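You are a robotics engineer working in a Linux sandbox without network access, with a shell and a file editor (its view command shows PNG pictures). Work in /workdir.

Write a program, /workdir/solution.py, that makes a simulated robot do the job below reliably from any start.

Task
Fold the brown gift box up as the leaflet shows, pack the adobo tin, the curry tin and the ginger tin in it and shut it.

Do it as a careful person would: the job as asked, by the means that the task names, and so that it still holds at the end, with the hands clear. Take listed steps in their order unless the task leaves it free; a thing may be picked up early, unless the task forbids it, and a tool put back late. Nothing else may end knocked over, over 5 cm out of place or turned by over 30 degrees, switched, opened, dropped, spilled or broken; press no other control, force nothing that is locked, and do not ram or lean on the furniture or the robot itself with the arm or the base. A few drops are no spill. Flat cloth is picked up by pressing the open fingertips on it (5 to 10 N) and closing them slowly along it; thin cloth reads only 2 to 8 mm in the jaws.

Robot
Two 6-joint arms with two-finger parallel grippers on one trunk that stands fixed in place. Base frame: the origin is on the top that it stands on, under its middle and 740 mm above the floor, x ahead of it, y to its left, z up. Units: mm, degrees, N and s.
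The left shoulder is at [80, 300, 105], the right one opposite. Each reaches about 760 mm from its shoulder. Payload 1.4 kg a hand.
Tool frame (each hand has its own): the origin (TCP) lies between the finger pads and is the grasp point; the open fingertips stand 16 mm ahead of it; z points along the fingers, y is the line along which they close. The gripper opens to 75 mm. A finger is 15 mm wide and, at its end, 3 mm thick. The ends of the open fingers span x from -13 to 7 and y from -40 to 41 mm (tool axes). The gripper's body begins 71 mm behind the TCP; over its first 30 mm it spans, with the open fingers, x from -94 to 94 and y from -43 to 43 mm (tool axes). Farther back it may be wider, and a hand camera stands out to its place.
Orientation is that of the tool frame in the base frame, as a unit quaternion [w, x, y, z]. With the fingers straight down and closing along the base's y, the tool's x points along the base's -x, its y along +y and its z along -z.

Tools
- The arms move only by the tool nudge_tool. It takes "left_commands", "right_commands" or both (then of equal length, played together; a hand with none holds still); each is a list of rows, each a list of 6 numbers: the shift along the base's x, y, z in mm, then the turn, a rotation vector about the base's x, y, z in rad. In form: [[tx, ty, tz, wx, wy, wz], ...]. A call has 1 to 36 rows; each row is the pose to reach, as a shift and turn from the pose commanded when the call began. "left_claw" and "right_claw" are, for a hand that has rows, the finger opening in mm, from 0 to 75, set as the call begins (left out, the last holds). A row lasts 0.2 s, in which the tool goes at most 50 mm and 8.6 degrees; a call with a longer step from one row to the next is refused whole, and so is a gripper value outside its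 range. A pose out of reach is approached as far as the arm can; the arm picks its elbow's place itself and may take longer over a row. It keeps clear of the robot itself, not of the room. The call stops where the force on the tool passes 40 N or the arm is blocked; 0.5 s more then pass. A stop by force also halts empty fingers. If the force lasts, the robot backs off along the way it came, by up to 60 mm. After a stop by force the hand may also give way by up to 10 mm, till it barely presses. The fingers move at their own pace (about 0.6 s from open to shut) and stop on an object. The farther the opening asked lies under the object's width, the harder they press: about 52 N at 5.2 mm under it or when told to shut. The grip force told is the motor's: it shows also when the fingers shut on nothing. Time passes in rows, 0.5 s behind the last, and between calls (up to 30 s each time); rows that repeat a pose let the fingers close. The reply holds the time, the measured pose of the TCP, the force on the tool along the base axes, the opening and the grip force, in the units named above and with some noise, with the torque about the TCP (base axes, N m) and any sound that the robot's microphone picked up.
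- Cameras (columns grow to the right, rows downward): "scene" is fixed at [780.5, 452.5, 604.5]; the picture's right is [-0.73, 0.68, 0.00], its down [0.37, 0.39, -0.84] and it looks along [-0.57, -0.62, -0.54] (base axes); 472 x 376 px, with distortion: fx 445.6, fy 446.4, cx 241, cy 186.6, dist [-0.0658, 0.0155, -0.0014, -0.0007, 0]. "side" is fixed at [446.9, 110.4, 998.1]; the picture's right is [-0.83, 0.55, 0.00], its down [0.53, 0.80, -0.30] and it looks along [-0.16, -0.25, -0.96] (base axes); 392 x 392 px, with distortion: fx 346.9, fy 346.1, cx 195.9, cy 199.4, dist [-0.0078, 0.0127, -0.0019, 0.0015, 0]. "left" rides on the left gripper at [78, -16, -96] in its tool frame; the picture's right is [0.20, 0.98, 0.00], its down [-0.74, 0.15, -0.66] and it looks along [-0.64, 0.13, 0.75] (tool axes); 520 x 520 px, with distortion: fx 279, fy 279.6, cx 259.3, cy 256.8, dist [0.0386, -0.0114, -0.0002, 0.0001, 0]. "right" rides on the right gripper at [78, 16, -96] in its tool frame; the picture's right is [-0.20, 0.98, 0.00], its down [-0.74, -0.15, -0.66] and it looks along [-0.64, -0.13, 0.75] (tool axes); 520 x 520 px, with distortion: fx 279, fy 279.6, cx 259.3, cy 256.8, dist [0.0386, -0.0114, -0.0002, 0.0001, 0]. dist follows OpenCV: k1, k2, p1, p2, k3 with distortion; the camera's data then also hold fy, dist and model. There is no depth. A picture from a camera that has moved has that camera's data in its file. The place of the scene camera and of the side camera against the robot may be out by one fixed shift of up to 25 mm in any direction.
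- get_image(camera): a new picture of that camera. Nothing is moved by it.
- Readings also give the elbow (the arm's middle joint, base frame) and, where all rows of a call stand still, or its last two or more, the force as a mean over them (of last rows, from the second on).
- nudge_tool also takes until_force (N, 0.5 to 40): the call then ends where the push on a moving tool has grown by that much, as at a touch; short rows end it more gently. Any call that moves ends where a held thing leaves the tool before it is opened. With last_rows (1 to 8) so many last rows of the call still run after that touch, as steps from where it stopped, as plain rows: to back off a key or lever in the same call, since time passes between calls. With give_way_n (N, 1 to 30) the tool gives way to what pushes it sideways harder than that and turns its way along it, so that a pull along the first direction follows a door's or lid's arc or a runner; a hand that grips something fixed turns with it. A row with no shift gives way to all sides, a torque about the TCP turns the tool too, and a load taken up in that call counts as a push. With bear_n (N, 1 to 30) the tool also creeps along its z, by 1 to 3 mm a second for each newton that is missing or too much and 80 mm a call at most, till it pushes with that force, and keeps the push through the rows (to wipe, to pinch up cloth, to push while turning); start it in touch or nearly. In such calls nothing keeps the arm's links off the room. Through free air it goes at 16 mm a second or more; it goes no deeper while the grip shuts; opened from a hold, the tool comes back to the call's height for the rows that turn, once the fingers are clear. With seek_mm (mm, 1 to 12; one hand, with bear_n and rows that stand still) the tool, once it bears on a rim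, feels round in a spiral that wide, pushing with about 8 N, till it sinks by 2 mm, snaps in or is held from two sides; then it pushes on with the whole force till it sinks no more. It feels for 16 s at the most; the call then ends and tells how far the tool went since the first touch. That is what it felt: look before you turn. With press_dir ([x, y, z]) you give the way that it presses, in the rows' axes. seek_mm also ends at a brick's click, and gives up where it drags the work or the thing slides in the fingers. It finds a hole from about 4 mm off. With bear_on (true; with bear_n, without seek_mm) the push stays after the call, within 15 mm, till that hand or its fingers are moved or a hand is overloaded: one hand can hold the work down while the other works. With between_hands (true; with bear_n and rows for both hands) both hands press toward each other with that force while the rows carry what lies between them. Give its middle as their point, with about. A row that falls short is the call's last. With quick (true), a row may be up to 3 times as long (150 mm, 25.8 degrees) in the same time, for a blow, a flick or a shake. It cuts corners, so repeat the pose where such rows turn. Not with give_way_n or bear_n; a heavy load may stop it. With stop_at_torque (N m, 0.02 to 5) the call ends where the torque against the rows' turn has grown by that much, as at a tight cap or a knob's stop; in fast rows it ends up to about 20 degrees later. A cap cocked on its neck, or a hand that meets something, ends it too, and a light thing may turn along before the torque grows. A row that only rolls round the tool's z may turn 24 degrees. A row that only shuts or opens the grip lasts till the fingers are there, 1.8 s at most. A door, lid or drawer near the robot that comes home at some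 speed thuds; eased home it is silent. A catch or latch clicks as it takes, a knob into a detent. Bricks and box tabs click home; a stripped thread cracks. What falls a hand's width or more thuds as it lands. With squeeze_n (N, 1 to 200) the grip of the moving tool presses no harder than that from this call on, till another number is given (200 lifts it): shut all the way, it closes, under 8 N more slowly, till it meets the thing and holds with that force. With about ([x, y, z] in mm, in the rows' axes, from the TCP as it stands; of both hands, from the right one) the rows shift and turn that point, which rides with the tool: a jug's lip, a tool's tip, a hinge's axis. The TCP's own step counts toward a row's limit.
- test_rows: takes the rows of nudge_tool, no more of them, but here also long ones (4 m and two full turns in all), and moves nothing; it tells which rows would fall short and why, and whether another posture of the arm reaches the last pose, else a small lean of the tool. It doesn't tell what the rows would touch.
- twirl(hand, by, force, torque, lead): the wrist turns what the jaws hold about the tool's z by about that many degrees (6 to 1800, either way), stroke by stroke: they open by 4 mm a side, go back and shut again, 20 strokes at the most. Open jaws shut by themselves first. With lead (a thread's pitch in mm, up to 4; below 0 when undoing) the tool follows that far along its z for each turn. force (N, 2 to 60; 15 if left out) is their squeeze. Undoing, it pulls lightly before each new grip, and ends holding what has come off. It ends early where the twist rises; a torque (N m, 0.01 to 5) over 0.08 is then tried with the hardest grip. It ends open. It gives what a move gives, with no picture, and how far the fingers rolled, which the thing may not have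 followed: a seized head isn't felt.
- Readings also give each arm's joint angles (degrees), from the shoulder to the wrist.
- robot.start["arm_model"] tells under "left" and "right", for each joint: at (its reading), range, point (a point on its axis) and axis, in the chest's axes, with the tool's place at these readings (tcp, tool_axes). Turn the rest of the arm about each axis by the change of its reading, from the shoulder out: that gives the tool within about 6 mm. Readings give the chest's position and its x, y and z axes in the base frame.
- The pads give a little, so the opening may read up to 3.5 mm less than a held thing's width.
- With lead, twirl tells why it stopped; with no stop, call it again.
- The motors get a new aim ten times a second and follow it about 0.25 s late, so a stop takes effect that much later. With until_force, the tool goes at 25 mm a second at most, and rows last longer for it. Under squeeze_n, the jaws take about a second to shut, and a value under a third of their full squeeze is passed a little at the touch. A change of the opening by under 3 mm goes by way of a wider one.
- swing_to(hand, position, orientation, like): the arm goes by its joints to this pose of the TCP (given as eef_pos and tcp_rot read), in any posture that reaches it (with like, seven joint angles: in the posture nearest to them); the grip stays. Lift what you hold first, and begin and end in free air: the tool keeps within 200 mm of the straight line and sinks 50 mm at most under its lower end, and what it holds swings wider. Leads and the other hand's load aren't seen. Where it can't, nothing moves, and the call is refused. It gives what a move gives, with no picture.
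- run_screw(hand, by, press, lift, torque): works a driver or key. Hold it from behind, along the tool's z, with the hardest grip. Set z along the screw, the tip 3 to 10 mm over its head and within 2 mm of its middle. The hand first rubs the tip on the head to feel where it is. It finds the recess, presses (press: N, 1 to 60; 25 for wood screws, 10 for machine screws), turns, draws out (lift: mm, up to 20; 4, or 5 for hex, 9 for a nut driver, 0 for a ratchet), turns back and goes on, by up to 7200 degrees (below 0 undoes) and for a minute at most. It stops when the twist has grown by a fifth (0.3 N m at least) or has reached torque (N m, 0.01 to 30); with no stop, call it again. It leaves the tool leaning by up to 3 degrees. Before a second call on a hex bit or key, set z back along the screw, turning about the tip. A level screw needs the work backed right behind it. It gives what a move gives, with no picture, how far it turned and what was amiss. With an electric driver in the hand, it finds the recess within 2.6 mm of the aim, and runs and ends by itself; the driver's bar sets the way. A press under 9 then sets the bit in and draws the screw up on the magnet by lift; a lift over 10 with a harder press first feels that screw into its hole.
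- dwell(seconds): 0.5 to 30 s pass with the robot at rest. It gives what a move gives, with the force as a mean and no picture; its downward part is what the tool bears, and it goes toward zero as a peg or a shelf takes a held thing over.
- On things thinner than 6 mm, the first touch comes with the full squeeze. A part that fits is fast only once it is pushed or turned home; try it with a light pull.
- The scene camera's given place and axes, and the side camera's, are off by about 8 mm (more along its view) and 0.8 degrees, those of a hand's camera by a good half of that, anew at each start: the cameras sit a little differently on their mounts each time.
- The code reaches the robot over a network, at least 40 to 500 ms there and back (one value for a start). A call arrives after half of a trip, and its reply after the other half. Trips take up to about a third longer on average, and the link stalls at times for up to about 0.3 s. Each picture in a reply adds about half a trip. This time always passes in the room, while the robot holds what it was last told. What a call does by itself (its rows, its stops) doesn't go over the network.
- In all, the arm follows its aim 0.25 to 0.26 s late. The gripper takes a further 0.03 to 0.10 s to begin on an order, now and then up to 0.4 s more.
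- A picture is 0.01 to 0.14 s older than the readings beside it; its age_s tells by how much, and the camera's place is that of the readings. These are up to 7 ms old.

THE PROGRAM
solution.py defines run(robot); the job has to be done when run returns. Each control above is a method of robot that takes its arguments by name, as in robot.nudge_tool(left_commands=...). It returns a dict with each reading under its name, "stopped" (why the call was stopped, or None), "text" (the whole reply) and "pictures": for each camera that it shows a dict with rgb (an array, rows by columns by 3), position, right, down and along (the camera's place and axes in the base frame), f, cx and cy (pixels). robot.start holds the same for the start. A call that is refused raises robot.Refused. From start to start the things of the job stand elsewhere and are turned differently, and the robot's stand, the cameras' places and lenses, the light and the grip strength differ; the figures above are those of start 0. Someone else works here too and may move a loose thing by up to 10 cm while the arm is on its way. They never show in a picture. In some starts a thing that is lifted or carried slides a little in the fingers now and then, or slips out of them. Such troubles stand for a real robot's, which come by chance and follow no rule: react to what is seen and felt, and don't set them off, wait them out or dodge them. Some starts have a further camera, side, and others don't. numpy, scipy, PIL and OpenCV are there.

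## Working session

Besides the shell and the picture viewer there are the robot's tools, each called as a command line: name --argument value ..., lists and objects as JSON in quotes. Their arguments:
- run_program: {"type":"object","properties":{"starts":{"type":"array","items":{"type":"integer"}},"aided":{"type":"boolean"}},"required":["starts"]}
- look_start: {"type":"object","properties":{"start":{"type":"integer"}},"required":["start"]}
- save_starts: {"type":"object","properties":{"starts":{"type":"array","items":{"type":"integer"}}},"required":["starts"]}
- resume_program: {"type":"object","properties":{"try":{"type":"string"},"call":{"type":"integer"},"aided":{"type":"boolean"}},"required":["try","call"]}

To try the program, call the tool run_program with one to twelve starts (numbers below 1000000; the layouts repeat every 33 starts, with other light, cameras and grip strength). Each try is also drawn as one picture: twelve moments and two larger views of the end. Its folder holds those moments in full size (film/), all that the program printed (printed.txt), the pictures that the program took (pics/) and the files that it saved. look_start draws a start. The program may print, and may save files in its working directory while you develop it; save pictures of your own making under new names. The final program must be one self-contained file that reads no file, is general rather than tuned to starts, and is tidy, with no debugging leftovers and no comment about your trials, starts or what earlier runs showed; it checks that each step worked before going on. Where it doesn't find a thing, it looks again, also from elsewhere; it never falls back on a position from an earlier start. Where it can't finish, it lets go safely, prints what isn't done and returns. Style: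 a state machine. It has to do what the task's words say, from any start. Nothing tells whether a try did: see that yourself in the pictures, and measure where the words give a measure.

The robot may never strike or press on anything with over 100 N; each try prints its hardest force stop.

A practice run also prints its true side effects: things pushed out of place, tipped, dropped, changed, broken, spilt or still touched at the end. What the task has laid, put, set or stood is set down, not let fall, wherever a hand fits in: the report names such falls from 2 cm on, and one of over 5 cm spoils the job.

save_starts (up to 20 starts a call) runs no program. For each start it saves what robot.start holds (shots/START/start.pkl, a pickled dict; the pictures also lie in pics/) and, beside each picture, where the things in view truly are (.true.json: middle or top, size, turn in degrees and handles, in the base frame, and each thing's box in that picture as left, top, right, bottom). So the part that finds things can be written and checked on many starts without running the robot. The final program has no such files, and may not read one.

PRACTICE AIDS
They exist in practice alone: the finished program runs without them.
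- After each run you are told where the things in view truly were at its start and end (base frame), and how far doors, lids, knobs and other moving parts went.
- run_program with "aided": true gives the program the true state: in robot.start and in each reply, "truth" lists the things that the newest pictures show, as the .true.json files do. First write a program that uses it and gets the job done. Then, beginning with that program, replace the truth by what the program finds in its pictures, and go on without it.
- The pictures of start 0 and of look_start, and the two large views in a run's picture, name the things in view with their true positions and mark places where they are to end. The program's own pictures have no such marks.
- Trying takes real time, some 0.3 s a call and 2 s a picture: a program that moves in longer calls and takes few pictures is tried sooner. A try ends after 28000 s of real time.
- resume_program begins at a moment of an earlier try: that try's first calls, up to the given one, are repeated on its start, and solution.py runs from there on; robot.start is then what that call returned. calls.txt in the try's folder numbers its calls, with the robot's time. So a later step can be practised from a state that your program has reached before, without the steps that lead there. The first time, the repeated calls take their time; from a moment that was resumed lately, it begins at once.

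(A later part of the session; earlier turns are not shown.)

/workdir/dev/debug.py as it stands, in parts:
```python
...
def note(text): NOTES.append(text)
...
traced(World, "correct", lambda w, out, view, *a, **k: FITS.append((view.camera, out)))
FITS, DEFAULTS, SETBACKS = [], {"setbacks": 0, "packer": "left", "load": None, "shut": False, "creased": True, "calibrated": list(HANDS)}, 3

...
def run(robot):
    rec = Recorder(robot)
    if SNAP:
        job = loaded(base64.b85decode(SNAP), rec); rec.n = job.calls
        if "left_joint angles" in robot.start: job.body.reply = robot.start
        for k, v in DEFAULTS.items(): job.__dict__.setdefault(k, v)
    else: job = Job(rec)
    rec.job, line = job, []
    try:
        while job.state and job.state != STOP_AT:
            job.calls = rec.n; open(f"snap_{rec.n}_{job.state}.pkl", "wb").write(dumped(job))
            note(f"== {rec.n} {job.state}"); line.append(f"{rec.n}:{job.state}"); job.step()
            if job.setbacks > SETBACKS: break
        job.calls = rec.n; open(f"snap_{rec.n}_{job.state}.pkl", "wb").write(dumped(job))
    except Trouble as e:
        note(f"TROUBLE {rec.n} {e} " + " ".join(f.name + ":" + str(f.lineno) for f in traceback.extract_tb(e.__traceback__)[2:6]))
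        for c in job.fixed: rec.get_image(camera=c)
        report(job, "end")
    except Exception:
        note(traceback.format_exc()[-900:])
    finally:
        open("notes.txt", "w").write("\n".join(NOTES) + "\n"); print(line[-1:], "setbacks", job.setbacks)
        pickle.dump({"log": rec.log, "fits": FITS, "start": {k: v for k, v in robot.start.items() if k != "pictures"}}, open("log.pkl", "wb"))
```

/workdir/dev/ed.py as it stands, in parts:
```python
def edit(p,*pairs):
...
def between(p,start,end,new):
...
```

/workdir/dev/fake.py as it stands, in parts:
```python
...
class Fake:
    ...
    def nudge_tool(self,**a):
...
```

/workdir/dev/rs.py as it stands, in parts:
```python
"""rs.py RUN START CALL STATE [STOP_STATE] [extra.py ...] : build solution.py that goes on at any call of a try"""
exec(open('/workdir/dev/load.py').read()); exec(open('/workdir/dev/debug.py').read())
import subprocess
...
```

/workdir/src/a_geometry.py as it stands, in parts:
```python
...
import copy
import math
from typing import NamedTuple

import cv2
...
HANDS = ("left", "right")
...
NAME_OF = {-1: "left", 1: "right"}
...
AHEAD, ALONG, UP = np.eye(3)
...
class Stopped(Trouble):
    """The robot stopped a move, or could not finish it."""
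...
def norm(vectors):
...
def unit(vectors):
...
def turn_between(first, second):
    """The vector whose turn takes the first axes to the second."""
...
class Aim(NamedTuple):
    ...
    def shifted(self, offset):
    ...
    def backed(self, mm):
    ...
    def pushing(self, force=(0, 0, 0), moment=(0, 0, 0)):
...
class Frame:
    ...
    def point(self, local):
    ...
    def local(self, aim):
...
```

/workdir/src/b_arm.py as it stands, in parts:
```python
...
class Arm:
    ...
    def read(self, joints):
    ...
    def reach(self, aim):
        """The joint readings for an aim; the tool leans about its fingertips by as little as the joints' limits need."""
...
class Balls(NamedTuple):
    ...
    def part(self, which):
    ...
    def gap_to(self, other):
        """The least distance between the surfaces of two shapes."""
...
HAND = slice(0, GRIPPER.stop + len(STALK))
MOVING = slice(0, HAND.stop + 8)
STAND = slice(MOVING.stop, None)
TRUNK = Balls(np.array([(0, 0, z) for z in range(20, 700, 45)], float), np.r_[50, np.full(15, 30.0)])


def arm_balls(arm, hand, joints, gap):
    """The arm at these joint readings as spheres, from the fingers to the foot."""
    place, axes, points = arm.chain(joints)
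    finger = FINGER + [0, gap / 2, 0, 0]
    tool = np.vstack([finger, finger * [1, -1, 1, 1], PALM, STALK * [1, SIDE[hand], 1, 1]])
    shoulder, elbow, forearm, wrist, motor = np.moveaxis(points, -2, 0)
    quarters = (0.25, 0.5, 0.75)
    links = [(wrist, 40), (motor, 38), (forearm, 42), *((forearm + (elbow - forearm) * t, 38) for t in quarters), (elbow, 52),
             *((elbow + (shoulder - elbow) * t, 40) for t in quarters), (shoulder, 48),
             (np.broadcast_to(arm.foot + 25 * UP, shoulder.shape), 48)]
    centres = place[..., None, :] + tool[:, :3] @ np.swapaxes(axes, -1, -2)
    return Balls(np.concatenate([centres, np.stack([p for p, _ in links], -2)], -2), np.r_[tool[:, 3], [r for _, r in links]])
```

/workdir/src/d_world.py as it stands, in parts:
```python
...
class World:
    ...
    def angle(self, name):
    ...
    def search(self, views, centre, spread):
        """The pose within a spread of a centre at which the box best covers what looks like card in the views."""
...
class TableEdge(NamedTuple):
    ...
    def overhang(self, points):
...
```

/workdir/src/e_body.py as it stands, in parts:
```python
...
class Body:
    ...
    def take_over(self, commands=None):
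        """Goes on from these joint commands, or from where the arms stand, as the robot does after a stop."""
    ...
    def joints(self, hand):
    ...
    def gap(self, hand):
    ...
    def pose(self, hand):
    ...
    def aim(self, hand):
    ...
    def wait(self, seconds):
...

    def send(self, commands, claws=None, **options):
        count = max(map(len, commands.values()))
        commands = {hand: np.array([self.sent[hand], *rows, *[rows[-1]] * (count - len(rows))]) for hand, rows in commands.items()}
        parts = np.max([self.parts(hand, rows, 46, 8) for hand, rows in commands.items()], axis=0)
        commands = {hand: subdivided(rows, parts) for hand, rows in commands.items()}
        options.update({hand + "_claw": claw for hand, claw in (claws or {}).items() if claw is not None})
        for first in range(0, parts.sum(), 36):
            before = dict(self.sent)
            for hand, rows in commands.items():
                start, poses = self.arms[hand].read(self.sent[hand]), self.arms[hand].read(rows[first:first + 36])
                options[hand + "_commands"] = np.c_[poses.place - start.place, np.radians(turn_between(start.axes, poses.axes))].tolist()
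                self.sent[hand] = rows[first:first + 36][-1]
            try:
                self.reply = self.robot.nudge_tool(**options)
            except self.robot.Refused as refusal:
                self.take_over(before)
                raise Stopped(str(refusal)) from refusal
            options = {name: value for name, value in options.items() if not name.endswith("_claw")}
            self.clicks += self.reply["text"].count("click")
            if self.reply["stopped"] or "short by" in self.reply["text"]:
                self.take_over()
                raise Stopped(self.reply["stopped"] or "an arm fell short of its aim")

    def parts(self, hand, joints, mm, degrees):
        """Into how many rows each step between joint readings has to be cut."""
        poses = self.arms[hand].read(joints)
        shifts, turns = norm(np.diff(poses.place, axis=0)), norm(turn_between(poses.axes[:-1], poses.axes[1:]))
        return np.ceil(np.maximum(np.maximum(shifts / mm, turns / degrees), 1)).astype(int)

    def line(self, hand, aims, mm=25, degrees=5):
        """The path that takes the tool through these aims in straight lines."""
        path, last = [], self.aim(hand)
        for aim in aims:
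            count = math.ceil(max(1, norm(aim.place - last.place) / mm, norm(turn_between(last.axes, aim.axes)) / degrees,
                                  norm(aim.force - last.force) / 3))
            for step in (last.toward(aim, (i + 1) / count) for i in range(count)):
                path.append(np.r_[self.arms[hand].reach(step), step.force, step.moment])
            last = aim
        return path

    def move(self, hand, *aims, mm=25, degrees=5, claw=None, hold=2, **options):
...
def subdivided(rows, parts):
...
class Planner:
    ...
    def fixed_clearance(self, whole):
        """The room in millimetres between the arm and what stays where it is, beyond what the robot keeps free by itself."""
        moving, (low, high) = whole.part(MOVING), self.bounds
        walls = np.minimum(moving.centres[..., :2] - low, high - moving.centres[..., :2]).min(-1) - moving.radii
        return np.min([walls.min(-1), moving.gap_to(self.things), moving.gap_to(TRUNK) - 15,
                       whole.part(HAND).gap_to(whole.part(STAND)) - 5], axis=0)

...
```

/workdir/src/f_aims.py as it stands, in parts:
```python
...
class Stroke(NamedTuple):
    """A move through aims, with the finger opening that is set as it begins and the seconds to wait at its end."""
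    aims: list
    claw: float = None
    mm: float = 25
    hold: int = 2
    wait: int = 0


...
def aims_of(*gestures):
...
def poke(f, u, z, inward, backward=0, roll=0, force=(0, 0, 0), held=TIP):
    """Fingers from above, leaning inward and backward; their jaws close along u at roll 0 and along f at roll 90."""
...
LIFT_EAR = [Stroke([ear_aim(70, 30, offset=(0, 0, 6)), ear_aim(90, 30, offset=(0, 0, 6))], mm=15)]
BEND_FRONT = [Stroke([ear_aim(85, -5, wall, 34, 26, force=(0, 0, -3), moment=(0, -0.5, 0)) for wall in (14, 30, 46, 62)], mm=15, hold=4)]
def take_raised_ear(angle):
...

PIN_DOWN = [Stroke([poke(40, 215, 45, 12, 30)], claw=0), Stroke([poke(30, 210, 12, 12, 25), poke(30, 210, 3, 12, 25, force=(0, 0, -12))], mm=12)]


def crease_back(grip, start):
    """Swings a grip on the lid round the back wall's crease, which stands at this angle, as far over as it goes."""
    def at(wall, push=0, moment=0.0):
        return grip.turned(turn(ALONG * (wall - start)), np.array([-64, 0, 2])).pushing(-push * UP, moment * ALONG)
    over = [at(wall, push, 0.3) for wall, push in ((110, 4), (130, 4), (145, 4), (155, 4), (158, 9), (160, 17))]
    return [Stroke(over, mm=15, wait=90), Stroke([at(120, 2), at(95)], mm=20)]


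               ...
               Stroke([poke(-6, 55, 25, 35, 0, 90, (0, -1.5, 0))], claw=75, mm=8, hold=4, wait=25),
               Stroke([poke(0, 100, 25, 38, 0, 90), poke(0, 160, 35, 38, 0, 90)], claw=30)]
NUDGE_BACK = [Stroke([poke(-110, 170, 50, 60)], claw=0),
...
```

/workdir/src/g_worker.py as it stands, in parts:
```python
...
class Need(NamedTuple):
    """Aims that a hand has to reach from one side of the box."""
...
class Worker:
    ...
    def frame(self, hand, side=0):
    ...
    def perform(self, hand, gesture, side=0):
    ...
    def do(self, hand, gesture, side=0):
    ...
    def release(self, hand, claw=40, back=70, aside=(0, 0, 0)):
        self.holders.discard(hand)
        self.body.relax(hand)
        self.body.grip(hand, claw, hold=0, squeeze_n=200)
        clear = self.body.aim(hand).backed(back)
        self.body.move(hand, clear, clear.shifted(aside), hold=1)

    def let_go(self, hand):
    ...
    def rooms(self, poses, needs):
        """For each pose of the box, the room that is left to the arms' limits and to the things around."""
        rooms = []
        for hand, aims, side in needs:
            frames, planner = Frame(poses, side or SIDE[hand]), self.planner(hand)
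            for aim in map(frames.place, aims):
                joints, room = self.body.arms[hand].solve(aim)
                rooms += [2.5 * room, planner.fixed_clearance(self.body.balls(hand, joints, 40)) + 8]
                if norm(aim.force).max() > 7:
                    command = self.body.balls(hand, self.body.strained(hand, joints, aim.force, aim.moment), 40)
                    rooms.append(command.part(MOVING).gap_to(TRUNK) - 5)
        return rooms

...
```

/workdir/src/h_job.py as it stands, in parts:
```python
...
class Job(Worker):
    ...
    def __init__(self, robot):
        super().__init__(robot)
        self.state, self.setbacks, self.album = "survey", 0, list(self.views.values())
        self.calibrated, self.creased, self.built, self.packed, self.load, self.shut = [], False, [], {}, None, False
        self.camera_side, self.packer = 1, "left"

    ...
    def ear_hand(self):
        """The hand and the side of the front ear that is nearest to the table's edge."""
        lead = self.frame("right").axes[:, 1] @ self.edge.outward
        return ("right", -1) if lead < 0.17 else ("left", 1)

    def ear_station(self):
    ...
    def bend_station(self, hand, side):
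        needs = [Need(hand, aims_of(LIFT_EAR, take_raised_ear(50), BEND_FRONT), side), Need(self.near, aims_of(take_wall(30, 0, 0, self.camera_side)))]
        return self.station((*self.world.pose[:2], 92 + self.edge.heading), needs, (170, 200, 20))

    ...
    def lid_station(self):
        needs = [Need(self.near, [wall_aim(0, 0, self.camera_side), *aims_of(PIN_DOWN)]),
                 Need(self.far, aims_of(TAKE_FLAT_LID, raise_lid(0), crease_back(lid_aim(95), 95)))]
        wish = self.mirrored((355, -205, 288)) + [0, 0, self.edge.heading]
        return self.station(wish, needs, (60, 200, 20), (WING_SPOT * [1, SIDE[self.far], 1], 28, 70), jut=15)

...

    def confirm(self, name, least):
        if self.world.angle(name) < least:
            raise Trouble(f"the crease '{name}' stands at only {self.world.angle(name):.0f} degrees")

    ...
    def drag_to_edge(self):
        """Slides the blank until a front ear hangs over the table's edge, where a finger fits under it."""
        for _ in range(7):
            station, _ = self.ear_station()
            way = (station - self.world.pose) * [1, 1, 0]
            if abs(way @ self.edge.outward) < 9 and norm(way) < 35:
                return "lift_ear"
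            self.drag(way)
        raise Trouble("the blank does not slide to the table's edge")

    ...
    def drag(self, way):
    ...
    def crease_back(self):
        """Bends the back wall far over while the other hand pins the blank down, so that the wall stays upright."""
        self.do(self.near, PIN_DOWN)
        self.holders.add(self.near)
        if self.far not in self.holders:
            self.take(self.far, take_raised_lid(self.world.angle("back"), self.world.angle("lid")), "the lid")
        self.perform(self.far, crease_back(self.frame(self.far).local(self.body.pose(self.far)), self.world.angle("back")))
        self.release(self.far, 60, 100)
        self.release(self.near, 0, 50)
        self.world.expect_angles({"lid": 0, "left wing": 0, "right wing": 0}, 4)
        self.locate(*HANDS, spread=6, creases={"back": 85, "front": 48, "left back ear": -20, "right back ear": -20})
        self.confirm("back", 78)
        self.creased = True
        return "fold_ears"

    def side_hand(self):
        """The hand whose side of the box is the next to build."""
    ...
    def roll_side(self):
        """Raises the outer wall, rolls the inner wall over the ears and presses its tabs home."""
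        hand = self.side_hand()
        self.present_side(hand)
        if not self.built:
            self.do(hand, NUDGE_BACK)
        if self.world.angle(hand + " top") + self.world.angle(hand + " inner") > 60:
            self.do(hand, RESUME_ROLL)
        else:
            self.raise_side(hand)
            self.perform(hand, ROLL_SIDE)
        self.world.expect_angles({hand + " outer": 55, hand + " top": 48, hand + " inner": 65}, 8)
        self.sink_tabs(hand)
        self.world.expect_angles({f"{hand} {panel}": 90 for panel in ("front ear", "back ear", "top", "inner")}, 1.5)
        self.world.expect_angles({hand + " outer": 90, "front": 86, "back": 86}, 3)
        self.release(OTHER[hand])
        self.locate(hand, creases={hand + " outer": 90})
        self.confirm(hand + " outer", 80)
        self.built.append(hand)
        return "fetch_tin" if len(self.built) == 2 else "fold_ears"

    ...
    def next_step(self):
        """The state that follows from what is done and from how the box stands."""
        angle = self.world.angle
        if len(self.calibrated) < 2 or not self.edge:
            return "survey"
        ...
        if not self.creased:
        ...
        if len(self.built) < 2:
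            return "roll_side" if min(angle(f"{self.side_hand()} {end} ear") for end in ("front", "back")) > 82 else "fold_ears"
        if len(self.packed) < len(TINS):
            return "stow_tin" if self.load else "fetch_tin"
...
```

```bash
cd /workdir; cat > tmp/e1.py <<'E'
exec(open('/workdir/dev/ed.py').read())
edit('a_geometry.py',("import math\n","import math\nimport re\n"))
between('e_body.py',"    def send(self, commands","    def parts(self",'''    def send(self, commands, claws=None, **options):
        """Plays joint commands to their end, and takes them up again after a harmless stop."""
        count = max(map(len, commands.values()))
        commands = {hand: np.array([*rows, *[rows[-1]] * (count - len(rows))]) for hand, rows in commands.items()}
        options.update({hand + "_claw": claw for hand, claw in (claws or {}).items() if claw is not None})
        gaps, stops = {hand: self.gap(hand) for hand in HANDS if hand + "_claw" not in options}, 0
        while count:
            commands = {hand: np.vstack([self.sent[hand], rows]) for hand, rows in commands.items()}
            parts = np.max([self.parts(hand, rows, 46, 8) for hand, rows in commands.items()], axis=0)
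            commands, before = {hand: subdivided(rows, parts) for hand, rows in commands.items()}, dict(self.sent)
            self.nudge({hand: rows[:36] for hand, rows in commands.items()}, options)
            options, done = {}, 36
            if self.reply["stopped"] or "short by" in self.reply["text"]:
                stops += 1
                commands = {hand: np.tile(before[hand], (parts.sum(), 1)) for hand in HANDS} | commands
                done = self.go_on(commands, gaps, stops)
            commands, count = {hand: rows[done:] for hand, rows in commands.items()}, max(0, parts.sum() - done)

    def nudge(self, commands, options):
        for hand, rows in commands.items():
            start, poses = self.arms[hand].read(self.sent[hand]), self.arms[hand].read(rows)
            options[hand + "_commands"] = np.c_[poses.place - start.place, np.radians(turn_between(start.axes, poses.axes))].tolist()
        try:
            self.reply = self.robot.nudge_tool(**options)
        except self.robot.Refused as refusal:
            self.take_over(self.sent)
            raise Stopped(str(refusal)) from refusal
        self.sent.update({hand: rows[-1] for hand, rows in commands.items()})
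        self.clicks += self.reply["text"].count("click")

    def go_on(self, commands, gaps, stops):
        """How many rows are done after a stop at which a hand only lost touch or fell a little short; other stops are trouble."""
        touch = re.search(r"row (\\d+).*held thing left", self.reply["stopped"] or "")
        short = re.search(r"(left|right) hand out of reach.*?row (\\d+).*short by ([\\d.]+) mm and ([\\d.]+)", self.reply["text"])
        self.sent = {hand: self.joints(hand) for hand in HANDS}
        if stops < 5 and touch and all(self.gap(hand) > 0.8 * gap - 0.3 for hand, gap in gaps.items()):
            return int(touch[1]) - 1
        if stops < 5 and short and not self.reply["stopped"] and float(short[3]) < 15 and float(short[4]) < 6:
            rows, row = commands[short[1]], int(short[2]) - 1
            rows[norm(rows - rows[row]) < 0.01] = self.joints(short[1])
            return row
        self.take_over()
        raise Stopped(self.reply["stopped"] or "an arm fell short of its aim")

''')
edit('e_body.py',("""        return np.min([walls.min(-1), moving.gap_to(self.things), moving.gap_to(TRUNK) - 15,
""","""        return np.min([walls.min(-1), moving.gap_to(self.things), trunk_clearance(whole),
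"""))
edit('b_arm.py',("MOVING = slice(0, HAND.stop + 8)\n","MOVING = slice(0, HAND.stop + 8)\nFOREARM = slice(HAND.stop + 2, MOVING.stop)\n"),
("def arm_balls(",'''def trunk_clearance(whole):
    """The room between an arm and the space that the robot keeps free round its trunk."""
    return np.minimum(whole.part(MOVING).gap_to(TRUNK) - 15, whole.part(FOREARM).gap_to(TRUNK) - 30)


def arm_balls('''))
edit('g_worker.py',("rooms.append(command.part(MOVING).gap_to(TRUNK) - 5)","rooms.append(trunk_clearance(command) + 15)"),
("""        clear = self.body.aim(hand).backed(back)
        self.body.move(hand, clear, clear.shifted(aside), hold=1)
""","""        for share in (1, 0.7, 0.4):
            clear = self.body.aim(hand).backed(back * share)
            try:
                return self.body.move(hand, clear, clear.shifted(np.multiply(aside, share)), hold=1)
            except Stopped:
                return None
            except Trouble:
                continue
"""))
edit('f_aims.py',('''PIN_DOWN = [Stroke([poke(40, 215, 45, 12, 30)], claw=0), Stroke([poke(30, 210, 12, 12, 25), poke(30, 210, 3, 12, 25, force=(0, 0, -12))], mm=12)]
''','''def pin_down(f):
    """The shut fingertips press the flat side wall on the table."""
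    return [Stroke([poke(f + 10, 210, 45, 12, 30)], claw=0), Stroke([poke(f, 205, 12, 12, 25), poke(f, 205, 3, 12, 25, force=(0, 0, -12))], mm=12)]
'''),
("(158, 9), (160, 17))]\n    return [Stroke(over, mm=15, wait=90),","(158, 9), (160, 15))]\n    return [Stroke(over, mm=15),"),
("poke(0, 160, 35, 38, 0, 90)], claw=30)]","poke(0, 160, 35, 38, 0, 90)], claw=66)]"))
edit('h_job.py',
('''        return ("right", -1) if lead < 0.17 else ("left", 1)
''','''        self.ear_side = -1 if lead < 0.17 - 0.12 * self.ear_side else 1
        return NAME_OF[-self.ear_side], self.ear_side
'''),
('self.camera_side, self.packer = 1, "left"','self.ear_side, self.camera_side, self.packer = 0, 1, "left"'),
("Need(hand, aims_of(LIFT_EAR, take_raised_ear(50), BEND_FRONT), side), Need(self.near,",
 "Need(hand, [*aims_of(LIFT_EAR, take_raised_ear(50), BEND_FRONT), BEND_FRONT[-1].aims[-1].backed(45).shifted(30 * UP)], side),\n                 Need(self.near,"),
("*aims_of(PIN_DOWN)]","*aims_of(pin_down(10))]"),
("            if abs(way @ self.edge.outward) < 9 and norm(way) < 35:\n","            if -20 < way @ self.edge.outward < 7 and norm(way) < 40:\n"),
("            self.drag(way)\n","            self.drag(way - 5 * unit(way))\n"),
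("""        self.do(self.near, PIN_DOWN)
""","""        pin = pin_down(next((f for f in range(-45, 30, 15) if self.edge.overhang(self.frame(self.near).point((f, 205, 0))) < -12), 30))
        self.do(self.near, pin)
"""),
("""        self.perform(self.far, crease_back(self.frame(self.far).local(self.body.pose(self.far)), self.world.angle("back")))
""","""        over, back = crease_back(self.frame(self.far).local(self.body.pose(self.far)), self.world.angle("back"))
        try:
            self.perform(self.far, [over])
        except Stopped:
            self.perform(self.near, pin[-1:])
            self.body.move(self.far, self.body.aim(self.far).pushing(-9 * UP))
        self.body.wait(90)
        self.perform(self.far, [back])
"""),
('self.confirm("back", 78)','self.confirm("back", 75)'),
("""        if self.world.angle(hand + " top") + self.world.angle(hand + " inner") > 60:
""","""        if self.is_rolled(hand):
"""),
("""    def confirm(self""","""    def is_rolled(self, hand):
        \"\"\"Whether the inner wall of a hand's side has been rolled over before.\"\"\"
        return self.world.angle(hand + " top") + self.world.angle(hand + " inner") > 60

    def confirm(self"""),
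("""            return "roll_side" if min(angle(f"{self.side_hand()} {end} ear") for end in ("front", "back")) > 82 else "fold_ears"
""","""            ears = min(angle(f"{self.side_hand()} {end} ear") for end in ("front", "back"))
            return "roll_side" if ears > 82 or self.is_rolled(self.side_hand()) else "fold_ears"
"""))
edit('f_aims.py',("    hold: int = 2\n    wait: int = 0\n","    hold: int = 2\n    wait: int = 0\n"))
edit('/workdir/dev/debug.py',('note(f"== {rec.n} {job.state}")','note(f"== {rec.n} {job.state}")'),
 ('print(line[-1:], "setbacks", job.setbacks)','print(line[-1:], "setbacks", job.setbacks, f"cpu {time.process_time():.0f}")'),
 ('{"setbacks": 0,','{"setbacks": 0, "ear_side": 0,'))
E
python3 tmp/e1.py; dev/b.sh; cat dev/fake.py; cat > tmp/dryall.sh <<'E'
#!/bin/bash
cd /workdir; export OMP_NUM_THREADS=1
python3 tmp/dry.py $(seq 0 2 32) > tmp/d0.txt 2>&1 & python3 tmp/dry.py $(seq 1 2 31) > tmp/d1.txt 2>&1; wait; cat tmp/d0.txt tmp/d1.txt | sort -n
E
chmod +x tmp/dryall.sh; OMP_NUM_THREADS=1 python3 tmp/dry.py 0 9
```

```text
"""A kinematic stand-in for the robot: follows the rows exactly and returns the start's pictures."""
class Fake:
    class Refused(Exception): pass
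    def __init__(self, S):
        self.start=S; self.arms={h:Arm(S['arm_model'][h],np.array(S['chest position'])) for h in HANDS}
        self.now={k:v for k,v in S.items() if k!='pictures'}; self.q={h:np.array(S[h+'_joint angles'])[Arm.JOINTS] for h in HANDS}; self.q0=dict(self.q); self.time=0; self.calls=0
    def nudge_tool(self,**a):
        n=0
        for h in HANDS:
            rows=a.get(h+'_commands')
            if rows:
                p=self.arms[h].read(self.q[h]); r=np.array(rows[-1]); n=len(rows)
                self.q[h]=self.arms[h].solve(Aim(p.place+r[:3],turn(np.degrees(r[3:]))@p.axes))[0]
                j=np.zeros(7); j[Arm.JOINTS]=self.q[h]; self.now[h+'_joint angles']=j.tolist()
                if h+'_claw' in a: self.now[h+'_finger_gap']=a[h+'_claw']
        self.time+=.2*n+.8; self.calls+=1
        return dict(self.now,text='',stopped=None)
    def dwell(self,seconds): self.time+=seconds; return dict(self.now,text='',stopped=None)
    def get_image(self,camera):
        p=dict(self.start['pictures'][camera]); p['rgb']=p['rgb']*0
        if camera in HANDS:
            a,b=self.arms[camera].read(self.q0[camera]),self.arms[camera].read(self.q[camera]); T=b.axes@a.axes.T
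            p['position']=b.place+T@(p['position']-a.place)
            for k in ('right','down','along'): p[k]=T@p[k]
        return {'pictures':{camera:p},'text':'','stopped':None}
0 ok  {}
9 ok  {}
```

run_program --starts '[1,2,4,7,12,13,16,22,27,31]' --aided true

```text
start 1: the program ran to its end; ended at 977 s after 362 calls; force stops 1, the hardest at 40 N; side effects: gift box front is still touched; gift box left inner is still touched; picture: runs/091_start1/film.png
truly, at the start (base frame, mm): brown gift box middle [246.0, -264.0, 2.0], turned 110.0 degrees; adobo tin middle [297.0, 170.0, 17.0], turned 121.0 degrees; brown gift box inside top [242.0, -265.0, 3.0], turned 110.0 degrees; curry tin middle [229.0, 114.0, 17.0], turned 130.0 degrees; ginger tin middle [161.0, 58.0, 17.0], turned 139.0 degrees; brown gift box left front ear middle [380.0, -352.0, 2.0], turned to -0.0 degrees (shut 90.0, open 0.0); brown gift box front wall middle [336.0, -231.0, 2.0], turned to 0.0 degrees (shut 90.0, open 0.0); brown gift box left outer wall middle [293.0, -392.0, 2.0], turned to 0.0 degrees (shut 90.0, open 0.0); brown gift box left wall top middle [305.0, -425.0, 2.0], turned to 0.0 degrees (shut 90.0, open 0.0); brown gift box left inner wall middle [317.0, -459.0, 2.0], turned to 0.0 degrees (shut 90.0, open 0.0); brown gift box right front ear middle [291.0, -110.0, 2.0], turned to -0.0 degrees (shut 90.0, open 0.0); brown gift box left back ear middle [201.0, -417.0, 2.0], turned to 0.0 degrees (shut 90.0, open 0.0); white tin board middle [229.0, 114.0, 4.0], turned 130.0 degrees; brown gift box back wall middle [155.0, -297.0, 2.0], turned to -0.0 degrees (shut 90.0, open 0.0); brown gift box right outer wall middle [200.0, -136.0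, 2.0], turned to 0.0 degrees (shut 90.0, open 0.0); brown gift box right wall top middle [187.0, -102.0, 2.0], turned to 0.0 degrees (shut 90.0, open 0.0)
truly, at the end (base frame, mm): brown gift box middle [310.0, -254.0, 2.0], turned -92.0 degrees; adobo tin middle [293.0, 181.0, 17.0], turned 110.0 degrees; brown gift box inside top [314.0, -255.0, 3.0], turned -92.0 degrees; curry tin middle [216.0, 138.0, 17.0], turned 119.0 degrees; ginger tin middle [140.0, 95.0, 17.0], turned 128.0 degrees; brown gift box left inner wall middle [312.0, -188.0, 75.0], turned to 44.7 degrees (shut 90.0, open 0.0); brown gift box left wall top middle [313.0, -154.0, 69.0], turned to 39.6 degrees (shut 90.0, open 0.0); brown gift box right front ear middle [242.0, -381.0, 33.0], turned to 0.2 degrees (shut 90.0, open 0.0); brown gift box left outer wall middle [313.0, -151.0, 34.0], turned to 90.5 degrees (shut 90.0, open 0.0); brown gift box front wall middle [245.0, -253.0, 34.0], turned to 89.0 degrees (shut 90.0, open 0.0); brown gift box left front ear middle [277.0, -157.0, 33.0], turned to 96.4 degrees (shut 90.0, open 0.0); brown gift box left back ear middle [367.0, -164.0, 42.0], turned to 106.4 degrees (shut 90.0, open 0.0); brown gift box left lid wing middle [395.0, -141.0, 120.0], turned to -1.3 degrees (shut 90.0, open 0.0); brown gift box right outer wall middle [306.0, -390.0, 2.0], turned to 0.8 degrees (shut 90.0, open 0.0); brown gift box lid middle [391.0, -257.0, 119.0], turned to 41.7 degrees (shut 90.0, open 0.0); brown gift box right wall top middle [305.0, -426.0, 3.0], turned to 1.2 degrees (shut 90.0, open 0.0)
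truly, parts that move: brown gift box left front ear turns from 90 (shut) to 0 (open) degrees: -0 at the start, -0 to 160.8 on the way, 96.4 at the end; brown gift box front wall turns from 90 (shut) to 0 (open) degrees: 0 at the start, -4.7 to 93.2 on the way, 89 at the end; brown gift box left outer wall turns from 90 (shut) to 0 (open) degrees: 0 at the start, -0.7 to 91.1 on the way, 90.5 at the end; brown gift box left wall top turns from 90 (shut) to 0 (open) degrees: 0 at the start, -0.1 to 42.5 on the way, 39.6 at the end; brown gift box left inner wall turns from 90 (shut) to 0 (open) degrees: 0 at the start, 0 to 47.3 on the way, 44.7 at the end; brown gift box right front ear turns from 90 (shut) to 0 (open) degrees: -0 at the start, -0 to 0.5 on the way, 0.2 at the end; brown gift box left back ear turns from 90 (shut) to 0 (open) degrees: 0 at the start, -5.1 to 143.7 on the way, 106.4 at the end; brown gift box back wall turns from 90 (shut) to 0 (open) degrees: -0 at the start, -0.9 to 89.6 on the way, 55.5 at the end
crease_back: the crease 'back' stands at only 68 degrees
fold_ears: the crease 'left back ear' stands at only 80 degrees
roll_side: stopped in row 6 (left hand): the force on the tool passed its limit at 40 N (the readings are from after the stop); the commanded pose is now the measured one
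roll_side: the left hand has not got the doubled side wall
['331:roll_side'] setbacks 4 cpu 115

start 2: the program ran to its end; ended at 880 s after 376 calls; force stops 0; side effects: gift box front is still touched; gift box left inner is still touched; picture: runs/091_start2/film.png
truly, at the start (base frame, mm): brown gift box middle [234.0, -229.0, 2.0], turned 122.0 degrees; adobo tin middle [109.0, 135.0, 17.0], turned -89.0 degrees; brown gift box inside top [231.0, -231.0, 3.0], turned 122.0 degrees; curry tin middle [196.0, 150.0, 17.0], turned -80.0 degrees; ginger tin middle [283.0, 165.0, 17.0], turned -71.0 degrees; brown gift box left front ear middle [383.0, -289.0, 2.0], turned to -0.0 degrees (shut 90.0, open 0.0); brown gift box left outer wall middle [306.0, -345.0, 2.0], turned to 0.0 degrees (shut 90.0, open 0.0); brown gift box left wall top middle [325.0, -375.0, 2.0], turned to 0.0 degrees (shut 90.0, open 0.0); brown gift box left inner wall middle [343.0, -405.0, 2.0], turned to 0.0 degrees (shut 90.0, open 0.0); brown gift box front wall middle [316.0, -179.0, 2.0], turned to 0.0 degrees (shut 90.0, open 0.0); brown gift box left back ear middle [221.0, -388.0, 2.0], turned to 0.0 degrees (shut 90.0, open 0.0); white tin board middle [196.0, 150.0, 4.0], turned -80.0 degrees; brown gift box back wall middle [152.0, -280.0, 2.0], turned to -0.0 degrees (shut 90.0, open 0.0); brown gift box right front ear middle [248.0, -69.0, 2.0], turned to -0.0 degrees (shut 90.0, open 0.0); brown gift box right outer wall middle [163.0, -113.0, 2.0], turned to 0.0 degrees (shut 90.0, open 0.0); brown gift box left lid wing middle [131.0, -429.0, 2.0], turned to 0.0 degrees (shut 90.0, open 0.0)
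truly, at the end (base frame, mm): brown gift box middle [297.0, -258.0, 2.0], turned -92.0 degrees; adobo tin middle [109.0, 135.0, 17.0], turned -89.0 degrees; brown gift box inside top [301.0, -258.0, 3.0], turned -92.0 degrees; curry tin middle [196.0, 150.0, 17.0], turned -80.0 degrees; ginger tin middle [282.0, 166.0, 17.0], turned -71.0 degrees; brown gift box left wall top middle [301.0, -152.0, 70.0], turned to 15.8 degrees (shut 90.0, open 0.0); brown gift box left inner wall middle [300.0, -184.0, 72.0], turned to 80.0 degrees (shut 90.0, open 0.0); brown gift box left outer wall middle [301.0, -153.0, 34.0], turned to 86.7 degrees (shut 90.0, open 0.0); brown gift box front wall middle [232.0, -255.0, 34.0], turned to 88.8 degrees (shut 90.0, open 0.0); brown gift box left front ear middle [265.0, -156.0, 33.0], turned to 89.3 degrees (shut 90.0, open 0.0); brown gift box left back ear middle [349.0, -161.0, 41.0], turned to 92.7 degrees (shut 90.0, open 0.0); brown gift box left lid wing middle [382.0, -145.0, 125.0], turned to -1.4 degrees (shut 90.0, open 0.0); brown gift box right outer wall middle [291.0, -394.0, 2.0], turned to 0.0 degrees (shut 90.0, open 0.0); brown gift box right wall top middle [290.0, -429.0, 2.0], turned to 0.4 degrees (shut 90.0, open 0.0); brown gift box lid middle [377.0, -261.0, 124.0], turned to 27.4 degrees (shut 90.0, open 0.0); brown gift box back wall middle [373.0, -261.0, 32.0], turned to 69.2 degrees (shut 90.0, open 0.0)
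truly, parts that move: brown gift box left front ear turns from 90 (shut) to 0 (open) degrees: -0 at the start, -0 to 148.4 on the way, 89.3 at the end; brown gift box left outer wall turns from 90 (shut) to 0 (open) degrees: 0 at the start, -1.9 to 90.9 on the way, 86.7 at the end; brown gift box left wall top turns from 90 (shut) to 0 (open) degrees: 0 at the start, 0 to 31.5 on the way, 15.8 at the end; brown gift box left inner wall turns from 90 (shut) to 0 (open) degrees: 0 at the start, 0 to 122.7 on the way, 80 at the end; brown gift box front wall turns from 90 (shut) to 0 (open) degrees: 0 at the start, -3.4 to 93 on the way, 88.8 at the end; brown gift box left back ear turns from 90 (shut) to 0 (open) degrees: 0 at the start, -5.4 to 154.4 on the way, 92.7 at the end; brown gift box back wall turns from 90 (shut) to 0 (open) degrees: -0 at the start, -0.7 to 92.1 on the way, 69.2 at the end; brown gift box right front ear turns from 90 (shut) to 0 (open) degrees: -0 at the start, -0 to 0.6 on the way, 0.3 at the end
roll_side: the left hand has not got the doubled side wall
roll_side: the left hand has not got the doubled side wall
roll_side: the left hand has not got the doubled side wall
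roll_side: the left hand has not got the doubled side wall
['334:roll_side'] setbacks 4 cpu 95

start 4: the program ran to its end; ended at 448 s after 175 calls; force stops 0; side effects: none; picture: runs/091_start4/film.png
truly, at the start (base frame, mm): brown gift box middle [281.0, -108.0, 2.0], turned 61.0 degrees; adobo tin middle [248.0, 191.0, 17.0], turned -1.0 degrees; brown gift box inside top [277.0, -106.0, 3.0], turned 61.0 degrees; curry tin middle [235.0, 278.0, 17.0], turned 8.0 degrees; ginger tin middle [222.0, 365.0, 17.0], turned 17.0 degrees; brown gift box left front ear middle [302.0, -266.0, 2.0], turned to -0.0 degrees (shut 90.0, open 0.0); brown gift box front wall middle [365.0, -154.0, 2.0], turned to 0.0 degrees (shut 90.0, open 0.0); white tin board middle [235.0, 278.0, 4.0], turned 8.0 degrees; brown gift box left outer wall middle [215.0, -227.0, 2.0], turned to 0.0 degrees (shut 90.0, open 0.0); brown gift box left wall top middle [198.0, -258.0, 2.0], turned to 0.0 degrees (shut 90.0, open 0.0); brown gift box right inner wall middle [381.0, 74.0, 2.0], turned to 0.0 degrees (shut 90.0, open 0.0); brown gift box left inner wall middle [181.0, -289.0, 2.0], turned to 0.0 degrees (shut 90.0, open 0.0); brown gift box right wall top middle [364.0, 43.0, 2.0], turned to 0.0 degrees (shut 90.0, open 0.0); brown gift box right front ear middle [426.0, -41.0, 2.0], turned to -0.0 degrees (shut 90.0, open 0.0); brown gift box right back ear middle [259.0, 51.0, 2.0], turned to 0.0 degrees (shut 90.0, open 0.0); brown gift box right outer wall middle [346.0, 11.0, 2.0], turned to 0.0 degrees (shut 90.0, open 0.0)
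truly, at the end (base frame, mm): brown gift box middle [261.0, -100.0, 2.0], turned -95.0 degrees; adobo tin middle [249.0, 194.0, 17.0], turned -1.0 degrees; brown gift box inside top [265.0, -100.0, 3.0], turned -95.0 degrees; curry tin middle [236.0, 281.0, 17.0], turned 8.0 degrees; ginger tin middle [223.0, 368.0, 17.0], turned 18.0 degrees; brown gift box right front ear middle [172.0, -215.0, 34.0], turned to 38.0 degrees (shut 90.0, open 0.0); brown gift box front wall middle [172.0, -92.0, 20.0], turned to 35.8 degrees (shut 90.0, open 0.0); brown gift box right outer wall middle [250.0, -236.0, 2.0], turned to 0.4 degrees (shut 90.0, open 0.0); brown gift box right lid wing middle [306.0, -221.0, 129.0], turned to -1.3 degrees (shut 90.0, open 0.0); white tin board middle [236.0, 281.0, 4.0], turned 9.0 degrees; brown gift box right wall top middle [247.0, -271.0, 2.0], turned to -0.4 degrees (shut 90.0, open 0.0); brown gift box right inner wall middle [243.0, -306.0, 2.0], turned to -0.0 degrees (shut 90.0, open 0.0); brown gift box lid middle [316.0, -105.0, 128.0], turned to 11.6 degrees (shut 90.0, open 0.0); brown gift box right back ear middle [331.0, -230.0, 32.0], turned to -33.8 degrees (shut 90.0, open 0.0); brown gift box tuck flap middle [299.0, -103.0, 218.0], turned to 0.9 degrees (shut 90.0, open 0.0); brown gift box back wall middle [326.0, -106.0, 34.0], turned to 88.6 degrees (shut 90.0, open 0.0)
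truly, parts that move: brown gift box left front ear turns from 90 (shut) to 0 (open) degrees: -0 at the start, -2.7 to 1.2 on the way, 1.1 at the end; brown gift box front wall turns from 90 (shut) to 0 (open) degrees: 0 at the start, -1 to 93 on the way, 35.8 at the end; brown gift box left outer wall turns from 90 (shut) to 0 (open) degrees: 0 at the start, -0.1 to 1.4 on the way, 0.3 at the end; brown gift box left wall top turns from 90 (shut) to 0 (open) degrees: 0 at the start, 0 to 0.4 on the way, -0 at the end; brown gift box right inner wall turns from 90 (shut) to 0 (open) degrees: 0 at the start, 0 to 0.8 on the way, -0 at the end; brown gift box left inner wall turns from 90 (shut) to 0 (open) degrees: 0 at the start, 0 to 0.4 on the way, 0 at the end; brown gift box right wall top turns from 90 (shut) to 0 (open) degrees: 0 at the start, -0.4 to 0.3 on the way, -0.4 at the end; brown gift box right front ear turns from 90 (shut) to 0 (open) degrees: -0 at the start, -0 to 89.2 on the way, 38 at the end
fold_ears: an arm fell short of its aim
fold_ears: an arm fell short of its aim
fold_ears: an arm fell short of its aim
fold_ears: an arm fell short of its aim
['173:fold_ears'] setbacks 4 cpu 62

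start 7: the program ran to its end; ended at 552 s after 210 calls; force stops 1, the hardest at 48 N; side effects: gift box left dust is still touched; picture: runs/091_start7/film.png
truly, at the start (base frame, mm): brown gift box middle [250.0, -202.0, 2.0], turned 107.0 degrees; adobo tin middle [255.0, 99.0, 17.0], turned 80.0 degrees; brown gift box inside top [246.0, -203.0, 3.0], turned 107.0 degrees; curry tin middle [167.0, 100.0, 17.0], turned 89.0 degrees; ginger tin middle [79.0, 101.0, 17.0], turned 98.0 degrees; brown gift box left front ear middle [380.0, -296.0, 2.0], turned to -0.0 degrees (shut 90.0, open 0.0); brown gift box left outer wall middle [291.0, -332.0, 2.0], turned to 0.0 degrees (shut 90.0, open 0.0); brown gift box left wall top middle [302.0, -366.0, 2.0], turned to 0.0 degrees (shut 90.0, open 0.0); brown gift box front wall middle [342.0, -173.0, 2.0], turned to 0.0 degrees (shut 90.0, open 0.0); brown gift box left inner wall middle [312.0, -400.0, 2.0], turned to 0.0 degrees (shut 90.0, open 0.0); brown gift box left back ear middle [198.0, -353.0, 2.0], turned to 0.0 degrees (shut 90.0, open 0.0); brown gift box back wall middle [158.0, -231.0, 2.0], turned to -0.0 degrees (shut 90.0, open 0.0); brown gift box right front ear middle [302.0, -51.0, 2.0], turned to -0.0 degrees (shut 90.0, open 0.0); brown gift box right outer wall middle [209.0, -72.0, 2.0], turned to 0.0 degrees (shut 90.0, open 0.0); white tin board middle [167.0, 100.0, 4.0], turned 89.0 degrees; brown gift box left lid wing middle [101.0, -371.0, 2.0], turned to 0.0 degrees (shut 90.0, open 0.0)
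truly, at the end (base frame, mm): brown gift box middle [385.0, -539.0, 52.0], turned -112.0 degrees; adobo tin middle [255.0, 100.0, 17.0], turned 80.0 degrees; brown gift box inside top [386.0, -539.0, 56.0], turned -112.0 degrees; curry tin middle [167.0, 100.0, 17.0], turned 89.0 degrees; ginger tin middle [79.0, 101.0, 17.0], turned 98.0 degrees; brown gift box left front ear middle [364.0, -394.0, 10.0], turned to 16.3 degrees (shut 90.0, open 0.0); brown gift box left lid wing middle [356.0, -402.0, 76.0], turned to 1.7 degrees (shut 90.0, open 0.0); brown gift box tuck flap middle [241.0, -482.0, 30.0], turned to 1.1 degrees (shut 90.0, open 0.0); brown gift box front wall middle [317.0, -512.0, 3.0], turned to 50.0 degrees (shut 90.0, open 0.0); brown gift box lid middle [313.0, -510.0, 79.0], turned to 40.1 degrees (shut 90.0, open 0.0); brown gift box left outer wall middle [434.0, -412.0, 51.0], turned to 0.9 degrees (shut 90.0, open 0.0); brown gift box left wall top middle [447.0, -378.0, 51.0], turned to 0.3 degrees (shut 90.0, open 0.0); white tin board middle [167.0, 100.0, 4.0], turned 89.0 degrees; brown gift box left inner wall middle [459.0, -345.0, 52.0], turned to 0.5 degrees (shut 90.0, open 0.0); brown gift box left back ear middle [441.0, -422.0, 106.0], turned to -1.1 degrees (shut 90.0, open 0.0); brown gift box back wall middle [393.0, -541.0, 107.0], turned to 121.0 degrees (shut 90.0, open 0.0)
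truly, parts that move: brown gift box left front ear turns from 90 (shut) to 0 (open) degrees: -0 at the start, -0.5 to 90.1 on the way, 16.3 at the end; brown gift box left outer wall turns from 90 (shut) to 0 (open) degrees: 0 at the start, -2.1 to 4.5 on the way, 0.9 at the end; brown gift box left wall top turns from 90 (shut) to 0 (open) degrees: 0 at the start, 0 to 1.3 on the way, 0.3 at the end; brown gift box front wall turns from 90 (shut) to 0 (open) degrees: 0 at the start, -3.8 to 94.3 on the way, 50 at the end; brown gift box left inner wall turns from 90 (shut) to 0 (open) degrees: 0 at the start, 0 to 1.2 on the way, 0.5 at the end; brown gift box left back ear turns from 90 (shut) to 0 (open) degrees: 0 at the start, -6.4 to 1.4 on the way, -1.1 at the end; brown gift box back wall turns from 90 (shut) to 0 (open) degrees: -0 at the start, -1 to 127.5 on the way, 121 at the end; brown gift box right front ear turns from 90 (shut) to 0 (open) degrees: -0 at the start, -0 to 2 on the way, 1 at the end
crease_back: the crease 'back' stands at only 72 degrees
crease_back: an arm fell short of its aim
crease_back: stopped in row 7 (right hand): the force on the tool passed its limit at 48 N (the readings are from after the stop); the commanded pose is now the measured one
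crease_back: an arm fell short of its aim
['203:crease_back'] setbacks 4 cpu 87

start 12: the program ran to its end; ended at 462 s after 197 calls; force stops 0; side effects: none; picture: runs/091_start12/film.png
truly, at the start (base frame, mm): brown gift box middle [339.0, 216.0, 2.0], turned 98.0 degrees; adobo tin middle [7.0, 468.0, 17.0], turned -94.0 degrees; brown gift box inside top [335.0, 215.0, 3.0], turned 98.0 degrees; curry tin middle [95.0, 475.0, 17.0], turned -85.0 degrees; ginger tin middle [183.0, 483.0, 17.0], turned -76.0 degrees; brown gift box right front ear middle [415.0, 356.0, 2.0], turned to -0.0 degrees (shut 90.0, open 0.0); brown gift box front wall middle [434.0, 229.0, 2.0], turned to 0.0 degrees (shut 90.0, open 0.0); brown gift box right outer wall middle [320.0, 350.0, 2.0], turned to 0.0 degrees (shut 90.0, open 0.0); brown gift box right wall top middle [315.0, 386.0, 2.0], turned to 0.0 degrees (shut 90.0, open 0.0); brown gift box right inner wall middle [310.0, 421.0, 2.0], turned to 0.0 degrees (shut 90.0, open 0.0); brown gift box right back ear middle [226.0, 330.0, 2.0], turned to 0.0 degrees (shut 90.0, open 0.0); brown gift box back wall middle [243.0, 202.0, 2.0], turned to -0.0 degrees (shut 90.0, open 0.0); brown gift box left front ear middle [451.0, 102.0, 2.0], turned to -0.0 degrees (shut 90.0, open 0.0); brown gift box left outer wall middle [358.0, 81.0, 2.0], turned to 0.0 degrees (shut 90.0, open 0.0); brown gift box left wall top middle [363.0, 45.0, 2.0], turned to 0.0 degrees (shut 90.0, open 0.0); brown gift box left back ear middle [263.0, 75.0, 2.0], turned to 0.0 degrees (shut 90.0, open 0.0)
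truly, at the end (base frame, mm): brown gift box middle [715.0, 224.0, -628.0], turned -112.0 degrees; adobo tin middle [7.0, 468.0, 17.0], turned -94.0 degrees; brown gift box inside top [712.0, 225.0, -626.0], turned -112.0 degrees; curry tin middle [95.0, 475.0, 17.0], turned -85.0 degrees; ginger tin middle [183.0, 483.0, 17.0], turned -76.0 degrees; white tin board middle [95.0, 475.0, 4.0], turned -85.0 degrees
truly, parts that move: brown gift box right front ear turns from 90 (shut) to 0 (open) degrees: -0 at the start, -2.9 to 0.6 on the way, -1.7 at the end; brown gift box front wall turns from 90 (shut) to 0 (open) degrees: 0 at the start, -2.6 to 93 on the way, 53.2 at the end; brown gift box right outer wall turns from 90 (shut) to 0 (open) degrees: 0 at the start, -0.5 to 0.8 on the way, 0.4 at the end; brown gift box right wall top turns from 90 (shut) to 0 (open) degrees: 0 at the start, -0.5 to 0.1 on the way, -0.4 at the end; brown gift box right inner wall turns from 90 (shut) to 0 (open) degrees: 0 at the start, -0.3 to 0.1 on the way, -0.3 at the end; brown gift box right back ear turns from 90 (shut) to 0 (open) degrees: 0 at the start, -22.5 to 0.8 on the way, -10.5 at the end; brown gift box back wall turns from 90 (shut) to 0 (open) degrees: -0 at the start, -0.7 to 141.9 on the way, 102.5 at the end; brown gift box left front ear turns from 90 (shut) to 0 (open) degrees: -0 at the start, -0 to 80.7 on the way, 36.1 at the end
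crease_back: stopped in row 6 (left hand): the arm was blocked; the commanded pose is now the measured one
crease_back: there is no free way for the right arm
crease_back: the right hand has not got the lid
crease_back: the right hand has not got the lid
['186:crease_back'] setbacks 4 cpu 114

start 13: the program ran to its end; ended at 471 s after 202 calls; force stops 4, the hardest at 49 N; side effects: gift box lid is still touched; gift box flap is still touched; gift box left dust is still touched; gift box right inner is still touched; picture: runs/091_start13/film.png
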